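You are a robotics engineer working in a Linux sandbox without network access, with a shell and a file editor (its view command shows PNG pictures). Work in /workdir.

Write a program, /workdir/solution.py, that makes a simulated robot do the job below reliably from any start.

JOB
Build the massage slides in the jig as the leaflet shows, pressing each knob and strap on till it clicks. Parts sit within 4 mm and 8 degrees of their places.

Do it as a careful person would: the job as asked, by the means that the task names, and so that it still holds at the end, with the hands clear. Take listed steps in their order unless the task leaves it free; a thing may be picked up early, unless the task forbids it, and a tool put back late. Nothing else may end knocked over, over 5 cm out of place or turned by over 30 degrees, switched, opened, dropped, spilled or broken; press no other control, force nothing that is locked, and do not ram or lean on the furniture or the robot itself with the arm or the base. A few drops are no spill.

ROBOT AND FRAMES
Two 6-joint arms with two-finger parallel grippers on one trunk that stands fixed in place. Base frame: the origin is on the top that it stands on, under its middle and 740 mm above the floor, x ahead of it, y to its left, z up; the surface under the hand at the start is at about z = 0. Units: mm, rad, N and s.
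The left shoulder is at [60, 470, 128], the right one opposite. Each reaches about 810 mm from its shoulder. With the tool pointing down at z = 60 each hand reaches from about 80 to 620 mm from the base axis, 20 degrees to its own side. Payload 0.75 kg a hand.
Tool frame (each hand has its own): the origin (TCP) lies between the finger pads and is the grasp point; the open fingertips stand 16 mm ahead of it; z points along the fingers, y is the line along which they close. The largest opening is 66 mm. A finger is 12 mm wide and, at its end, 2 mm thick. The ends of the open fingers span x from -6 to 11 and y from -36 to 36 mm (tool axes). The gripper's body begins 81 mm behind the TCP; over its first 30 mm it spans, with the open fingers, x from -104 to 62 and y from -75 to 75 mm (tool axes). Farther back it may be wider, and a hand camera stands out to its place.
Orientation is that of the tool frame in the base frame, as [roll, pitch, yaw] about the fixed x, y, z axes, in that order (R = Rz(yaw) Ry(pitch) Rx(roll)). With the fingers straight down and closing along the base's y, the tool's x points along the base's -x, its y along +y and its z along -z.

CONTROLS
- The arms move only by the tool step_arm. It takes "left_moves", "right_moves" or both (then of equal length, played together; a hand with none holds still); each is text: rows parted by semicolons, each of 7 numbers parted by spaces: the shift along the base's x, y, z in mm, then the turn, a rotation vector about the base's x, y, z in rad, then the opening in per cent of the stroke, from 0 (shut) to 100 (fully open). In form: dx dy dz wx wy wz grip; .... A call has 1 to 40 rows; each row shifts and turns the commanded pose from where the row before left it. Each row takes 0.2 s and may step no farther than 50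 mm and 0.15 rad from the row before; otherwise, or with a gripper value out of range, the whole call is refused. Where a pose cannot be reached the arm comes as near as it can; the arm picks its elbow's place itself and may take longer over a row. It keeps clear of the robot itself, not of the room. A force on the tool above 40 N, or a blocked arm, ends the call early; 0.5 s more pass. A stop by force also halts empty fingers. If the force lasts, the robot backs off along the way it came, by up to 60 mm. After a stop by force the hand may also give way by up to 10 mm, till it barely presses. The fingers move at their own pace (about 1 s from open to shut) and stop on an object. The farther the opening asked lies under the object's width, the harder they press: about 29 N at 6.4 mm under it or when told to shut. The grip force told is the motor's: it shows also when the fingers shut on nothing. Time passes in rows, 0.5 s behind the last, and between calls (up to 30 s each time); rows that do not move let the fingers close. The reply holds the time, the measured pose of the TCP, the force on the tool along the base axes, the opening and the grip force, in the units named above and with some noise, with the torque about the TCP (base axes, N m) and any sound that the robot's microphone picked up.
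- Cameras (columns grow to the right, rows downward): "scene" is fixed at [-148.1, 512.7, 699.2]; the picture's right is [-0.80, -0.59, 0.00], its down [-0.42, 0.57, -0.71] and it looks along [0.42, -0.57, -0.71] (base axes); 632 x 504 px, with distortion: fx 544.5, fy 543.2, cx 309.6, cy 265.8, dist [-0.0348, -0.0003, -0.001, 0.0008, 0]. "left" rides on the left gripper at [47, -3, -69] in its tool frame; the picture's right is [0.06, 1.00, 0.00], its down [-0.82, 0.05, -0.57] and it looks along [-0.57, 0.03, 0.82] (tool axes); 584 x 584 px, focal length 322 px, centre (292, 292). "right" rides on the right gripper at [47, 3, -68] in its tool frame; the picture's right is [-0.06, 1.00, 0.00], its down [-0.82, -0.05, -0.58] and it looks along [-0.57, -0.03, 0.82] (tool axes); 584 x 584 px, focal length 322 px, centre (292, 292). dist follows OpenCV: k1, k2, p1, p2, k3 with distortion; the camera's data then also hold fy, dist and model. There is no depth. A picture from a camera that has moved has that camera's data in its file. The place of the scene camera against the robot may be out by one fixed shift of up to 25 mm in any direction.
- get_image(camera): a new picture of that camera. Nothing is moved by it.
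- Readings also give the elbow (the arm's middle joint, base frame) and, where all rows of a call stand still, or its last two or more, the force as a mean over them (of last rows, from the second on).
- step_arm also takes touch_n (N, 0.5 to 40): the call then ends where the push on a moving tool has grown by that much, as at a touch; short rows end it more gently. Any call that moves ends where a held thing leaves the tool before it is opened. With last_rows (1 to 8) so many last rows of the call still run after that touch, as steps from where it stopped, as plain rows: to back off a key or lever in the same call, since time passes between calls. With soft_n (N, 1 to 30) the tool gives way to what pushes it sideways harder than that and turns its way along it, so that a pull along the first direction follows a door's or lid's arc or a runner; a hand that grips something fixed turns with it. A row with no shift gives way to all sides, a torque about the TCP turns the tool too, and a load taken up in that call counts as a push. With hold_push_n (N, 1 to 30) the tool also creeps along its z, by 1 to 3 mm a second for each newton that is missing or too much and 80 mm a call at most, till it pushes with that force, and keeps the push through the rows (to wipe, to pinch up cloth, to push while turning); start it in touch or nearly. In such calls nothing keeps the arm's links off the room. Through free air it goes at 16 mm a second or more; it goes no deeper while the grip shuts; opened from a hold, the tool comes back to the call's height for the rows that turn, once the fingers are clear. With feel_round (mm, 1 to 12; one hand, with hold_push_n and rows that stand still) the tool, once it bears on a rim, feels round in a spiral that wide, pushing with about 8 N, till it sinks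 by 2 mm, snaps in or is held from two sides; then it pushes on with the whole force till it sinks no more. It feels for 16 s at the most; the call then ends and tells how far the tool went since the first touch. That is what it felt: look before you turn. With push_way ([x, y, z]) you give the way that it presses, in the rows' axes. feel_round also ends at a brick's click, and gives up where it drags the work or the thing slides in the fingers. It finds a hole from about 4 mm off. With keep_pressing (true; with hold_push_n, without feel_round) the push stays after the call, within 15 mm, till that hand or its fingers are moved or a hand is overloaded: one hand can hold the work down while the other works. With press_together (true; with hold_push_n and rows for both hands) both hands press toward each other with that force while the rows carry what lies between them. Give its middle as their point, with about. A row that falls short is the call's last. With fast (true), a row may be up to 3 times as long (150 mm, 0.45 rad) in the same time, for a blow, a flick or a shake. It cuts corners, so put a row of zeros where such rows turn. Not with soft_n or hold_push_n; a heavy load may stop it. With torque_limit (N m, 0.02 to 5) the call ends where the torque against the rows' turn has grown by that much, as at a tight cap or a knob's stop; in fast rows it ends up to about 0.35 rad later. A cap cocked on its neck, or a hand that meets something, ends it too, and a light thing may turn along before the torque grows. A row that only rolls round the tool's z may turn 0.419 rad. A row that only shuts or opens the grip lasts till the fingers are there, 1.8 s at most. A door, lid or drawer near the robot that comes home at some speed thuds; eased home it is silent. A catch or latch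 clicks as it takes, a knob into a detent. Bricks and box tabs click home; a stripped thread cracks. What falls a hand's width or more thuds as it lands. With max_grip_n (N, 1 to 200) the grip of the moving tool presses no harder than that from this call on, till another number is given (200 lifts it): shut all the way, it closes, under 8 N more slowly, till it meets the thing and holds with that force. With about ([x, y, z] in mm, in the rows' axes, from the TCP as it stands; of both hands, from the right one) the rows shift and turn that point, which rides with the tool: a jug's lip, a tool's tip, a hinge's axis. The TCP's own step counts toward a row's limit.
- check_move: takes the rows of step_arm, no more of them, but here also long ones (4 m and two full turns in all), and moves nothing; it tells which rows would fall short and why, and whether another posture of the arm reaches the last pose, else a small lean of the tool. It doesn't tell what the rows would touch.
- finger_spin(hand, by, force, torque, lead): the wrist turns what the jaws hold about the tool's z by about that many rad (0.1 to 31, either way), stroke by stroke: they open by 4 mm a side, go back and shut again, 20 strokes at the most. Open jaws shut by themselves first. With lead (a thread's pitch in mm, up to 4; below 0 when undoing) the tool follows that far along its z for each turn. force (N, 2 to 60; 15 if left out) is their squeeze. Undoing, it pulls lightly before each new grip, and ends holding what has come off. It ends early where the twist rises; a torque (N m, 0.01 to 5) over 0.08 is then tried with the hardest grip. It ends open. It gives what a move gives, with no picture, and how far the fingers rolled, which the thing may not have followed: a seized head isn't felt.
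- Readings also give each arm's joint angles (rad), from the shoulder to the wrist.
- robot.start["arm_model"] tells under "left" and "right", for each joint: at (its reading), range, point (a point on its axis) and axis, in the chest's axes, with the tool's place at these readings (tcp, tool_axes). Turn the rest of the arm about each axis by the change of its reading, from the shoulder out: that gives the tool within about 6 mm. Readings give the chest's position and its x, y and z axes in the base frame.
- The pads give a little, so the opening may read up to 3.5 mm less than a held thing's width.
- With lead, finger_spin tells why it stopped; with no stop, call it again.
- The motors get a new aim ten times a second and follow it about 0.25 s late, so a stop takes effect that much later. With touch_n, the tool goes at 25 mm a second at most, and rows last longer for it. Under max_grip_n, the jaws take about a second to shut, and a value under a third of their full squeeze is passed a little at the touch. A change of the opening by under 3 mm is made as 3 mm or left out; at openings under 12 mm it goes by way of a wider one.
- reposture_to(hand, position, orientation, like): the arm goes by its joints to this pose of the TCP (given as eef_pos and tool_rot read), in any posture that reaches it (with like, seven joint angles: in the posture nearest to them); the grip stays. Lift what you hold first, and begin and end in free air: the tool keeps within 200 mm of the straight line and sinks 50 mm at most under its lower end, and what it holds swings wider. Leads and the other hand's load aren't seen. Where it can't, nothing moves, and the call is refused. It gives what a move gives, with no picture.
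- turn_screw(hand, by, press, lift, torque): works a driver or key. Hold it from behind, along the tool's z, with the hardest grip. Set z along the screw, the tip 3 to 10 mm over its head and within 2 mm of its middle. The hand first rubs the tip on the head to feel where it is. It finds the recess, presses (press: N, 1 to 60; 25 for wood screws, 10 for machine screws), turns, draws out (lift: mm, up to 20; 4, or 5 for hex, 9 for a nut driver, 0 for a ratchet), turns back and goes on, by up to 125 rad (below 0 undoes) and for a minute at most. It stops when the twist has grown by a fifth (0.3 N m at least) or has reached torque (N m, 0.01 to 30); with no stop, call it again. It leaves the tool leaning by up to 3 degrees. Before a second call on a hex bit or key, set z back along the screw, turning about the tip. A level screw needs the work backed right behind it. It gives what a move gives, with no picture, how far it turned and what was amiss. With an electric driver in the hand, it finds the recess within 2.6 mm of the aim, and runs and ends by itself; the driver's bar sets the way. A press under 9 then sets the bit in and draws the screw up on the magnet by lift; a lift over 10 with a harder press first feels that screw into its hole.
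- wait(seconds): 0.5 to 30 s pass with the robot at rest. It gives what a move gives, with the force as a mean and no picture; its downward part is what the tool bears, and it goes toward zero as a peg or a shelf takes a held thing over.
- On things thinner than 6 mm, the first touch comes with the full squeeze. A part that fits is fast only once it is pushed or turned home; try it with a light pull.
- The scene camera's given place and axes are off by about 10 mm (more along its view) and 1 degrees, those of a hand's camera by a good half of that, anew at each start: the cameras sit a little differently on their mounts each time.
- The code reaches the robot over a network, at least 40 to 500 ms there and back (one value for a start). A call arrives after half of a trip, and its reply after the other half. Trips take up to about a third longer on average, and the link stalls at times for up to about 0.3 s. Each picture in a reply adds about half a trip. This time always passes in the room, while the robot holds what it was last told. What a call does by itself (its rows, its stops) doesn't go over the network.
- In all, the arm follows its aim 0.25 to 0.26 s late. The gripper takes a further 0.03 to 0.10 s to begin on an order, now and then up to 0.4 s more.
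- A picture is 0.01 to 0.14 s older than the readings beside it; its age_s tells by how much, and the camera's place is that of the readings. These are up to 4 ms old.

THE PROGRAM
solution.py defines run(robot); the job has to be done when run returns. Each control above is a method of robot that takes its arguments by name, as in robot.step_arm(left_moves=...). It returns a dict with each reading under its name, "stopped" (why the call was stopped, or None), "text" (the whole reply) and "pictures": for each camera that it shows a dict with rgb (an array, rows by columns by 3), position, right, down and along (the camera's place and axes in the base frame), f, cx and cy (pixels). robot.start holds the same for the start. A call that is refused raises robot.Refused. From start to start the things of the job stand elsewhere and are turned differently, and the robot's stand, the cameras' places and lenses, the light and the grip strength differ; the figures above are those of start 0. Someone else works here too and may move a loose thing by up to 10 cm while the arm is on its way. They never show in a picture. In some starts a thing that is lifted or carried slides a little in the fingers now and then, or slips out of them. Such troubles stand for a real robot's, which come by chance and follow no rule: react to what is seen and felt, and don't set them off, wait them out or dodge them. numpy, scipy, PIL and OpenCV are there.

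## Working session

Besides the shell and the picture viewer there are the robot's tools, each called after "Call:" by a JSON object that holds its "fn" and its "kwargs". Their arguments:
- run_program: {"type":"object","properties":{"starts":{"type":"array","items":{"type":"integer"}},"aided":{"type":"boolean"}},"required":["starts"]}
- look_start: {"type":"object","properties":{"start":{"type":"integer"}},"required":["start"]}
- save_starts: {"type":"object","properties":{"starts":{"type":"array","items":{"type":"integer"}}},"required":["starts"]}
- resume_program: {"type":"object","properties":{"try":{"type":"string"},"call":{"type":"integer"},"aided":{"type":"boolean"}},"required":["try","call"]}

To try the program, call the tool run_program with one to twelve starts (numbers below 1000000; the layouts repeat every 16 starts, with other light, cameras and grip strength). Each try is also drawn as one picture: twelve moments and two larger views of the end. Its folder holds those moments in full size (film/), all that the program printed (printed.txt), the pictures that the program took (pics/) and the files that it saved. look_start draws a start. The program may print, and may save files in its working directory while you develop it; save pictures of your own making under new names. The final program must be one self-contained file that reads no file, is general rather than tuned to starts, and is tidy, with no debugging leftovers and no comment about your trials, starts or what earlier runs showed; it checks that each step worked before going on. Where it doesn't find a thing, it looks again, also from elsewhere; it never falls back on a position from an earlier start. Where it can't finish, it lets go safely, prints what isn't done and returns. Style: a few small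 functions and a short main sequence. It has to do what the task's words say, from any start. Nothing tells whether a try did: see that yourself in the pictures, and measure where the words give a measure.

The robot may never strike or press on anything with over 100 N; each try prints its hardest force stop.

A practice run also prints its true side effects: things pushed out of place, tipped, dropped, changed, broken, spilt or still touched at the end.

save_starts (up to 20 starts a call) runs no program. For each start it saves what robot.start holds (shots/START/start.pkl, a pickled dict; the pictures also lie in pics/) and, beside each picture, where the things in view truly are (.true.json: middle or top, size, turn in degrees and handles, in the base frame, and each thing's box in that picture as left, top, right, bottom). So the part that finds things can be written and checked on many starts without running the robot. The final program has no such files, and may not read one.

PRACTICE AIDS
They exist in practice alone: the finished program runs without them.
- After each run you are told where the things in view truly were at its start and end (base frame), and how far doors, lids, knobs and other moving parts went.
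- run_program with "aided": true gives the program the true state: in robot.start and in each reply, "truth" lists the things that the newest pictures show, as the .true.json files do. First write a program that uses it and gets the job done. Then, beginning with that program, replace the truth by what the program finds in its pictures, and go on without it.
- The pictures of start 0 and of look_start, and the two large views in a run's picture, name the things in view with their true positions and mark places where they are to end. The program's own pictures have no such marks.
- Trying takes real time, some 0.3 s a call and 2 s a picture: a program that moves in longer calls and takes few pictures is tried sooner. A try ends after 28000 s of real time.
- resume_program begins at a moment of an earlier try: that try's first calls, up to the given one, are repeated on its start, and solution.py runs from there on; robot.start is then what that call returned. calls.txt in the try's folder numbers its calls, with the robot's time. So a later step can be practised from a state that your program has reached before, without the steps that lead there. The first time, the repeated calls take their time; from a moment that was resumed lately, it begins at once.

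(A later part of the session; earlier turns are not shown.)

View /workdir/tmp/m.png

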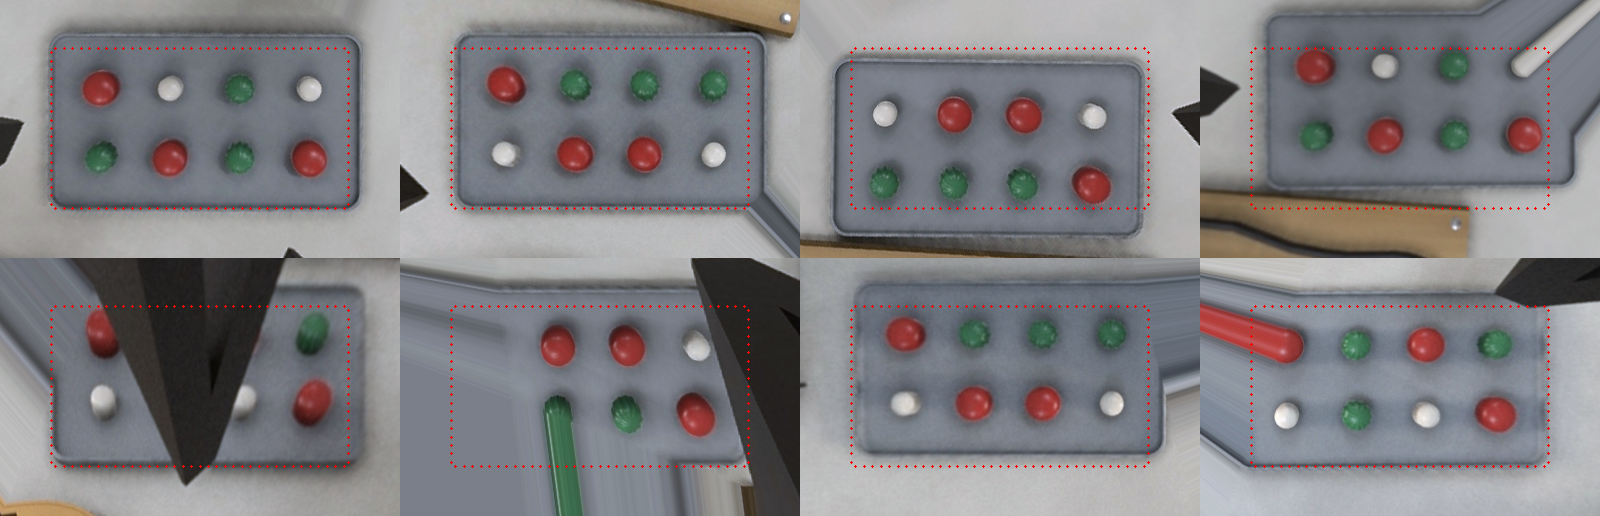

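```bash
cd /workdir; wc -l src/*.py; cat b.sh build.sh
```

```text
  217 src/arm.py
   44 src/calib.py
    2 src/cfg.py
   66 src/dbg.py
   19 src/dev.py
   64 src/exp1.py
   23 src/exp2.py
   19 src/exp3.py
   92 src/exp4.py
   27 src/exp5.py
   18 src/exp6.py
   40 src/exp7.py
   44 src/exp8.py
   99 src/kin.py
  175 src/kinds.py
   86 src/models.py
  105 src/plan.py
  207 src/vis.py
  269 src/work.py
  245 src/world.py
 1861 total
#!/bin/bash
cd /workdir; ./build.sh kin vis models arm kinds calib plan world work dbg cfg dev
#!/bin/bash
# usage: build.sh part1 part2 ...
cd /workdir; for p in "$@"; do cat src/$p.py; done > solution.py; python3 -c "import ast;ast.parse(open('/workdir/solution.py').read())"
```

```bash
cd /workdir; cat src/kin.py src/vis.py src/models.py
```

```text
from collections import namedtuple
from contextlib import suppress
from copy import copy
from itertools import product

import cv2
import numpy as np
from scipy import ndimage, optimize
from scipy.spatial.transform import Rotation

# ---------------------------------------------------------------- geometry (all of it also takes stacks of poses)

X, Y, Z = range(3)


def rot(axis, angle):
    R = np.zeros(np.shape(angle) + (3, 3))
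    i, j = (axis + 1) % 3, (axis + 2) % 3
    R[..., axis, axis] = 1
    R[..., i, i] = R[..., j, j] = np.cos(angle)
    R[..., j, i], R[..., i, j] = np.sin(angle), -np.sin(angle)
    return R


def turn(vec):
    return Rotation.from_rotvec(vec).as_matrix()


def turn_of(R):
    return Rotation.from_matrix(R).as_rotvec()


def frame(p=(0, 0, 0), R=np.eye(3)):
    T = np.zeros(np.broadcast_shapes(np.shape(p)[:-1], np.shape(R)[:-2]) + (4, 4))
    T[..., :3, :3], T[..., :3, 3], T[..., 3, 3] = R, p, 1
    return T


def inv(T):
    return np.linalg.inv(T)


def apply(T, pts):
    return np.asarray(pts, float) @ np.swapaxes(T[..., :3, :3], -1, -2) + (T[:3, 3] if T.ndim == 2 else T[..., None, :3, 3])


def nudge(x):
    return frame(x[..., :3], turn(x[..., 3:]))


def gap(A, B):
    """The shift and turn that lead from pose A to pose B, in A's axes."""
    D = inv(A) @ B
    return np.concatenate([D[..., :3, 3], turn_of(D[..., :3, :3])], -1)


def raised(T, height):
    return frame((0, 0, height)) @ T


def yaw_of(T):
    return np.arctan2(T[..., 1, 0], T[..., 0, 0])


def norm(v):
    return np.linalg.norm(v, axis=-1)


def tool_down(yaw, lean=0.0):
    """Fingers down; the camera looks toward `yaw`; a positive lean swings it toward the vertical."""
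    return rot(Z, yaw) @ rot(Y, lean) @ np.diag([-1.0, 1.0, -1.0])


# ---------------------------------------------------------------- arm kinematics

UPPER_ARM, FOREARM, HAND = 305.9, 300.0, 199.7
SHOULDER = {'left': np.array([60.0, 470.0, 128.0]), 'right': np.array([60.0, -470.0, 128.0])}
WRIST_TO_TOOL = np.array([[0, 0, 1.0], [0, 1.0, 0], [-1.0, 0, 0]])


def forward(side, q):
    """Tool pose for joints (waist, upper-arm rise, elbow bend, forearm roll, wrist bend, wrist roll)."""
    upper = rot(Z, q[..., 0]) @ rot(Y, -q[..., 1])
    fore = upper @ rot(Y, q[..., 2])
    hand = fore @ rot(X, q[..., 3]) @ rot(Y, q[..., 4]) @ rot(X, q[..., 5])
    return frame(SHOULDER[side] + UPPER_ARM * upper[..., 0] + FOREARM * fore[..., 0] + HAND * hand[..., 0],
                 hand @ WRIST_TO_TOOL)


def inverse(side, T):
    """Joints for a tool pose, with the elbow up; for a pose that is too far, those of the straight arm."""
    hand = T[..., :3, :3] @ WRIST_TO_TOOL.T
    d = T[..., :3, 3] - HAND * hand[..., 0] - SHOULDER[side]
    c = np.clip((norm(d) ** 2 - UPPER_ARM ** 2 - FOREARM ** 2) / (2 * UPPER_ARM * FOREARM), -1, 1)
    waist, bend = np.arctan2(d[..., 1], d[..., 0]), np.arccos(c)
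    rise = np.arctan2(d[..., 2], norm(d[..., :2])) + np.arctan2(FOREARM * np.sin(bend), UPPER_ARM + FOREARM * c)
    W = rot(Y, rise - bend) @ rot(Z, -waist) @ hand
    return np.stack([waist, rise, bend, np.arctan2(W[..., 1, 0], -W[..., 2, 0]),
                     np.arccos(np.clip(W[..., 0, 0], -1, 1)), np.arctan2(W[..., 0, 1], W[..., 0, 2])], -1)


# ---------------------------------------------------------------- pictures and model fitting

BRIGHT, DARK, WARM = (1 / 3, 1 / 3, 1 / 3), (-1 / 3, -1 / 3, -1 / 3), (1, 0, -1)
ANY_CHANGE = np.eye(3) - 0.2
TONES = {       # conditions on a pixel's shares of red, green and blue, on its brightness and on that around it
    'tan': lambda r, g, b, v, around: [(r - b - 0.27) / 0.1, (g - 0.75) / 0.08, (r - g - 0.05) / 0.05],
    'dark': lambda r, g, b, v, around: [(85 - v) / 20, (0.35 - abs(r - b)) / 0.1],
    'red': lambda r, g, b, v, around: [(r - g - 0.6) / 0.2, (0.25 - g + b) / 0.1],
    'green': lambda r, g, b, v, around: [(g - r - 0.3) / 0.15],
    'white': lambda r, g, b, v, around: [(0.04 - b + r) / 0.04, (0.2 - r + b) / 0.05, (v - 120) / 25, (v - around) / 4],
    'tray': lambda r, g, b, v, around: [(b - r - 0.06) / 0.04, (0.4 - b + r) / 0.1, (v - 75) / 15, (175 - v) / 15]}
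Fit = namedtuple('Fit', 'pose share count weight shot')


class Shot:
    """A hand camera's picture, balanced so that the table looks grey, with the camera's pose in the base frame."""

    def __init__(self, pic, arm, q):
        self.arm, self.q, self.opening, self.raw = arm, q, arm.opening, pic['rgb']
        self.f, self.centre = pic['f'], np.array([pic['cx'], pic['cy']]) - 0.5
        self.develop()

    def develop(self):
        """Apply what is known by now about the arm and its camera."""
        self.tool = self.arm.true_pose(self.q)
        self.pose = self.tool @ self.arm.mount
        self.free = np.ones(self.raw.shape[:2], np.uint8)
        for s in (-1, 1):
            corners = self.pixels(self.tool, finger_points(self.opening, s)).astype(np.int32)
            cv2.fillConvexPoly(self.free, cv2.convexHull(corners), 0)
        self.free = cv2.erode(self.free, np.ones((7, 7), np.uint8), borderValue=0)
        self.rgb = self.raw / np.float32(self.arm.white)
        self.rgb *= 185 / np.percentile(self.rgb[self.free > 0][::7].mean(1), 80)

    def without(self, shapes):
        """The same picture with some (solid, pose) left out."""
        other = copy(self)
        hidden = sum((solid.mask(self, T) for solid, T in shapes), np.zeros_like(self.free))
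        other.free = self.free * (cv2.dilate(hidden, np.ones((7, 7), np.uint8)) == 0)
        return other

    def tone(self, name):
        """How far each pixel is of that tone, from -1 to 1; 0 where the fingers are in the way."""
        rgb = cv2.GaussianBlur(self.rgb, (0, 0), 1.0)
        v = rgb.mean(2)
        around = ndimage.uniform_filter(v, int(28 * self.f / self.pose[2, 3]))
        conditions = TONES[name](*np.moveaxis(rgb, 2, 0) / (v + 8), v, around)
        return (np.clip(np.min(conditions, 0), -1, 1) * self.free).astype(np.float32)

    def pixels(self, T, pts):
        """Pixels of points given in the frame T."""
        p = apply(inv(self.pose) @ T, pts)
        return np.clip(p[..., :2] / np.maximum(p[..., 2:], 1.0) * self.f + self.centre, -3e3, 3e3)

    def at(self, image, uv, border=cv2.BORDER_REPLICATE):
        uv = uv.astype(np.float32)
        return cv2.remap(image, uv[..., 0], uv[..., 1], cv2.INTER_LINEAR, borderMode=border)

    def sees(self, uv):
        u, v = np.moveaxis(np.rint(uv).astype(int).clip(0, np.array(self.free.shape[::-1]) - 1), -1, 0)
        return self.free[v, u] > 0

    def on_plane(self, uv, z):
        ray = self.pose[:3, :3] @ np.r_[(np.asarray(uv) - self.centre) / self.f, 1]
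        return self.pose[:3, 3] + ray * (z - self.pose[2, 3]) / min(ray[2], -1e-3)

    def from_above(self, image, z, xs, ys):
        """The image as it would lie on the level z, on a grid of x (rows) and y (columns)."""
        pts = np.stack(np.broadcast_arrays(xs[:, None], ys[None], z), -1)
        return self.at(image, self.pixels(np.eye(4), pts), cv2.BORDER_CONSTANT)


class Solid:
    """A closed surface, given as a grid of points that wraps round in both directions."""

    def __init__(self, grid, spacing=2.5):
        self.grid = g = np.asarray(grid, float)
        self.quads = np.stack([g, np.roll(g, -1, 0), np.roll(g, (-1, -1), (0, 1)), np.roll(g, -1, 1)], 2)
        self.normals = np.cross(self.quads[:, :, 2] - self.quads[:, :, 0], self.quads[:, :, 3] - self.quads[:, :, 1])
        self.spacing = spacing

    def mask(self, shot, T):
        mask = np.zeros(shot.free.shape, np.uint8)
        ahead = (apply(inv(shot.pose) @ T, self.quads)[..., 2] > 20).any(2)
        for quad in (shot.pixels(T, self.quads[ahead & (norm(self.normals) > 1e-6)]) * 8).astype(np.int32):
            cv2.fillConvexPoly(mask, quad, 1, shift=3)
        return mask

    def contour(self, shot, T):
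        """Points and tangents of the outline as seen, running so that the inside is on the first side."""
        eye = (inv(T) @ shot.pose)[:3, 3]
        front = ((eye - self.quads.mean(2)) * self.normals).sum(2) > 1e-9
        a, b = [], []
        for axis in (0, 1):
            edge = front != np.roll(front, 1, axis)
            a.append(self.grid[edge])
            b.append(np.roll(self.grid, -1, 1 - axis)[edge])
        a, b = np.vstack(a), np.vstack(b)
        pts, tangents = along_segments(a, b, self.spacing)
        uv, normal = image_normals(shot, T, pts, tangents)
        mask = self.mask(shot, T)
        first, second = (shot.at(mask, (uv + s * normal)[None])[0] > 0 for s in (-2, 2))
        keep = first != second
        return pts[keep], (tangents * np.where(first, 1, -1)[:, None])[keep]


def along_segments(a, b, spacing):
    count = np.ceil(np.linalg.norm(b - a, axis=1) / spacing - 0.05).astype(int)
    i = np.repeat(np.arange(len(a)), count)
    t = (np.arange(len(i)) - np.repeat(np.cumsum(count) - count, count) + 0.5) / count[i]
    d = (b - a)[i]
    return a[i] + t[:, None] * d, d / np.linalg.norm(d, axis=1)[:, None]


def along_loop(loop, spacing):
    return along_segments(loop, np.roll(loop, -1, 0), spacing)


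def image_normals(shot, T, pts, tangents):
    """Pixels and unit normals; the normals point outward for a loop that runs anticlockwise as seen."""
    uv = shot.pixels(T, pts)
    d = shot.pixels(T, pts + 0.1 * tangents) - uv
    return uv, np.c_[-d[:, 1], d[:, 0]] / (np.linalg.norm(d, axis=1)[:, None] + 1e-9)


def find_marks(shot, T, pts, tangents, weights, is_line, reach):
    """Look across each model point for a dark line, or for an edge where the weighted colour falls outward.

    With a matrix of weights, any change of colour counts as an edge."""
    uv, normal = image_normals(shot, T, pts, tangents)
    seen = shot.sees(uv - 3 * normal) & shot.sees(uv + 3 * normal)
    pts, uv, normal = pts[seen], uv[seen], normal[seen]
    if not len(pts):
        return pts, uv, normal, np.zeros(0, bool)
    step = np.arange(-reach - 4, reach + 4.1, 0.5)
    line = uv[:, None] + step[None, :, None] * normal[:, None]
    side = (normal[:, ::-1] * [1, -1])[:, None]
    rgb = sum(shot.at(shot.rgb, line + k * side) for k in (-1, 0, 1)) / 3
    level = ndimage.maximum_filter1d(rgb.mean(2), 11, axis=1) + 10
    tone = rgb @ np.float32(weights)
    slope = ndimage.gaussian_filter1d(tone, 2.0, axis=1, order=2 if is_line else 1)
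    signal = (norm(slope) if slope.ndim == 3 else slope if is_line else -slope) / level
    if is_line:
        before, after = (np.roll(tone, k, 1) - tone for k in (-6, 6))
        signal *= ndimage.maximum_filter1d(np.minimum(before, after) > 0.35 * np.maximum(before, after), 3, axis=1)
    weak = 0.0015 if is_line else 0.008
    signal = (signal * shot.sees(line))[:, 7:-7]
    i = np.clip((signal * (1 - 0.4 * (step[7:-7] / reach) ** 2)).argmax(1), 1, signal.shape[1] - 2)
    rows = np.arange(len(pts))
    for _ in range(2):
        i = np.clip(i + np.sign(signal[rows, i + 1] - signal[rows, i - 1]).astype(int)
                    * (np.maximum(signal[rows, i + 1], signal[rows, i - 1]) > signal[rows, i]), 1, signal.shape[1] - 2)
    a, b, c = (signal[rows, i + k] for k in (-1, 0, 1))
    shift = step[7:-7][i] + 0.25 * np.clip((a - c) / np.minimum(a - 2 * b + c, -1e-9), -1, 1)
    return pts, uv + shift[:, None] * normal, normal, (b >= a) & (b >= c) & (b > weak)


def fit(shot, T, marks, leeway, reaches, axes=np.eye(3)):
    """Refine the pose T of a model. `leeway` holds the spread allowed in shift along and turn about `axes`.

    Gives the pose, the share of the visible marks that agree with it, how many do, and how firmly they fix it."""
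    start = T
    root = np.kron(np.eye(2), T[:3, :3].T @ axes) / leeway
    stiff = root @ root.T
    for reach in reaches:
        found = [find_marks(shot, T, *m, reach) for m in marks(shot, T) if len(m[0])]
        if sum(f[3].sum() for f in found) < 6:
            return Fit(start, 0.0, 0, None, shot)
        pts, goal, normal, ok = (np.concatenate(x) for x in zip(*found))
        for scale in reach * np.array([0.6, 0.35, 0.2, 0.15]):
            C = inv(shot.pose) @ T
            p = apply(C, pts)
            miss = ((goal - shot.pixels(T, pts)) * normal).sum(1)
            g = np.c_[normal, -(normal * p[:, :2]).sum(1) / p[:, 2]] * shot.f / p[:, 2:] @ C[:3, :3]
            J = np.c_[g, np.cross(pts, g)]
            w = ok / (1 + (miss / (scale + 0.2)) ** 2) ** 2 / (1 + reach / 4) ** 2
            weight = J.T @ (w[:, None] * J) + stiff
            T = T @ nudge(np.linalg.solve(weight, J.T @ (w * miss) - stiff @ gap(start, T)))
    good = ok & (abs(miss) < np.maximum(1.2, 0.7 * shot.f / p[:, 2]))
    return Fit(T, good.mean(), int(good.sum()), weight, shot)


def search(shots, probes, near, spread, yaws, cell, count=1):
    """Slide and turn a pattern over the table. `probes` holds (tone, points on one level, weight).

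    Gives the best few (score, pose); a pattern that is wholly in view and right scores 1."""
    half = int(max(norm(pts[:, :2]).max() for _, pts, _ in probes) / cell) + 1
    steps = cell * np.arange(-half - spread // cell, half + spread // cell + 1)
    tones = {name: [np.dstack([s.tone(name), s.free]) for s in shots] for name in {p[0] for p in probes}}
    views = [sum(s.from_above(tone, pts[0, 2], near[0] + steps, near[1] + steps) for s, tone in zip(shots, tones[name]))
             for name, pts, _ in probes]
    views = [view[..., 0] / np.maximum(view[..., 1], 1) for view in views]
    scores = np.zeros((len(yaws), len(steps) - 2 * half, len(steps) - 2 * half), np.float32)
    for (k, yaw), (view, (_, pts, weight)) in product(enumerate(yaws), zip(views, probes)):
        kernel = np.zeros((2 * half + 1,) * 2, np.float32)
        np.add.at(kernel, tuple((np.rint(pts @ rot(Z, yaw).T / cell).astype(int) + half).T[:2]), weight / len(pts))
        scores[k] += cv2.matchTemplate(view, kernel, cv2.TM_CCORR)
    scores /= sum(abs(p[2]) for p in probes)
    best, found = scores.max(0), []
    for _ in range(count):
        i, j = np.unravel_index(best.argmax(), best.shape)
        place = (near[0] + steps[half + i], near[1] + steps[half + j], 0)
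        found.append((float(best[i, j]), frame(place, rot(Z, yaws[scores[:, i, j].argmax()]))))
        best[np.hypot(*np.ogrid[-i:len(best) - i, -j:len(best) - j]) < half] = -1
    return found


# ---------------------------------------------------------------- the parts

MIRROR = {'right': 1, 'left': -1}

# A right sole, seen from above with the toe toward +y; its origin lies in its top face.
SOLE_HEIGHT = 22.0
PEGS = [(0, -94.5, 'red'), (0, -58.5, 'green'), (-4, -24.5, 'white'), (4, 8.5, 'green'),
        (-17, 42.5, 'red'), (17, 42.5, 'green'), (-16, 83.5, 'red'), (18, 79.5, 'white')]
RING_RADIUS = {'red': 13.86, 'green': 11.6, 'white': 9.86}
SLOT_X, SLOT_Y, SLOT_HALF = 36.45, 40.5, (2.47, 20.45)
SEAM = np.array([
    (0, -118.5), (9.9, -117.9), (19, -113.9), (24.8, -105.9), (28, -96.4), (28.9, -86.5), (28.2, -76.5),
    (27.2, -66.6), (26.5, -56.6), (26.1, -46.6), (27.1, -36.7), (28.3, -26.8), (29.7, -16.9), (32, -7.2),
    (34.9, 2.4), (37.9, 11.9), (41, 21.4), (42.6, 31.3), (42.9, 41.2), (43.1, 51.2), (42.6, 61.2), (41.4, 71.1),
    (39.4, 80.9), (36.3, 90.4), (31.5, 99.2), (25.2, 106.9), (17.3, 112.9), (8, 116.4), (-1.9, 117.4),
    (-11.9, 116.8), (-21.3, 113.6), (-29.3, 107.7), (-35.3, 99.7), (-39.3, 90.6), (-41.7, 80.9), (-42.9, 71),
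    (-43.4, 61), (-43.2, 51), (-42.8, 41), (-42.1, 31.1), (-40.2, 21.3), (-36.9, 11.9), (-33.6, 2.5), (-30.3, -7),
    (-27.9, -16.7), (-26.6, -26.6), (-25.8, -36.5), (-25.1, -46.5), (-25.6, -56.5), (-26.7, -66.4),
    (-27.9, -76.3), (-28.4, -86.3), (-27.7, -96.3), (-24.7, -105.8), (-19, -113.8), (-9.9, -117.8)])


def sole_loop(foot, grow=0.0, z=0.0):
    """The printed seam of a sole, anticlockwise, moved outward by `grow`."""
    p = (SEAM * [MIRROR[foot], 1])[::MIRROR[foot]]
    d = np.roll(p, -1, 0) - np.roll(p, 1, 0)
    p = p + grow * d[:, ::-1] * [1, -1] / np.linalg.norm(d, axis=1)[:, None]
    return np.c_[p, np.full(len(p), z)]


def box_loop(x, y, half, z=0.0):
    return np.array([(x + a * half[0], y + b * half[1], z) for a, b in ((-1, -1), (1, -1), (1, 1), (-1, 1))])


def circle(x, y, radius, count=28):
    a = np.arange(count) * 2 * np.pi / count
    return (np.c_[x + radius * np.cos(a), y + radius * np.sin(a), 0 * a], np.c_[-np.sin(a), np.cos(a), 0 * a])


def joined(parts):
    return tuple(np.vstack(x) for x in zip(*parts))


def moved(pts, x=0.0, y=0.0, z=0.0):
    return np.asarray(pts, float) + (x, y, z)


# The jig; its origin lies in the middle of the board's top, and its axes are those of the soles in it.
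JIG_HEIGHT, JIG_HALF, POCKET_X = 10.0, (124.6, 134.0), 55.4
RIMS = [Solid([moved(sole_loop(foot, grow, z), POCKET_X * MIRROR[foot])
               for grow, z in ((4.2, 0), (4.2, 6.6), (10.2, 6.6), (10.2, 0))], 5) for foot in MIRROR]


def both_pockets(grow, z):
    return np.vstack([moved(sole_loop(foot, grow, z), POCKET_X * MIRROR[foot]) for foot in MIRROR])


JIG_PROBES = [('dark', both_pockets(7.2, 15), 2), ('dark', both_pockets(-8, 10), -1), ('tan', both_pockets(-12, 10), 1),
              ('tan', along_loop(box_loop(0, 0, (140, 150)), 10)[0], -1)]


def far_side(shot, T, pts, tangents):
    far = np.cross(pts - (inv(T) @ shot.pose)[:3, 3], tangents)[:, 2] > 0
    return pts[far], tangents[far]


def jig_marks(shot, T, rough=False):
    board = far_side(shot, T, *along_loop(box_loop(0, -0.6, JIG_HALF), 8))
    return [(*rim.contour(shot, T), DARK, False) for rim in RIMS] + [(*board, WARM, False)]


# The leaflet stands on its lower edge and leans back; its origin lies under the middle of that edge.
LEAFLET_FACE = frame(R=rot(X, np.radians(60)))
LEAFLET_PROBES = [('tan', apply(LEAFLET_FACE, [(x + dx, up, 0) for x in xs for dx in dxs]), weight)
                  for up, xs, dxs, weight in ((70, (-150, -50, 50, 150), (-25, -10, 10, 25), 1),
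                                              (200, (-150, -50, 50, 150), (-25, -10, 10, 25), 1),
                                              (70, (-200, -100, 0, 100, 200, -250, 250), (0,), -0.8),
                                              (200, (-200, -100, 0, 100, 200, -250, 250), (0,), -0.8),
                                              (140, (-150, -50, 50, 150), (-25, 0, 25), -0.4))]


def leaflet_marks(shot, T):
    a = [(x, 14, 0) for x in range(-200, 201, 100)] + [(-200, up, 0) for up in (14, 144, 275)]
    b = [(x, 275, 0) for x in range(-200, 201, 100)] + [(200, up, 0) for up in (14, 144, 275)]
    return [(*along_segments(apply(LEAFLET_FACE, a), apply(LEAFLET_FACE, b), 8), BRIGHT, True)]
```

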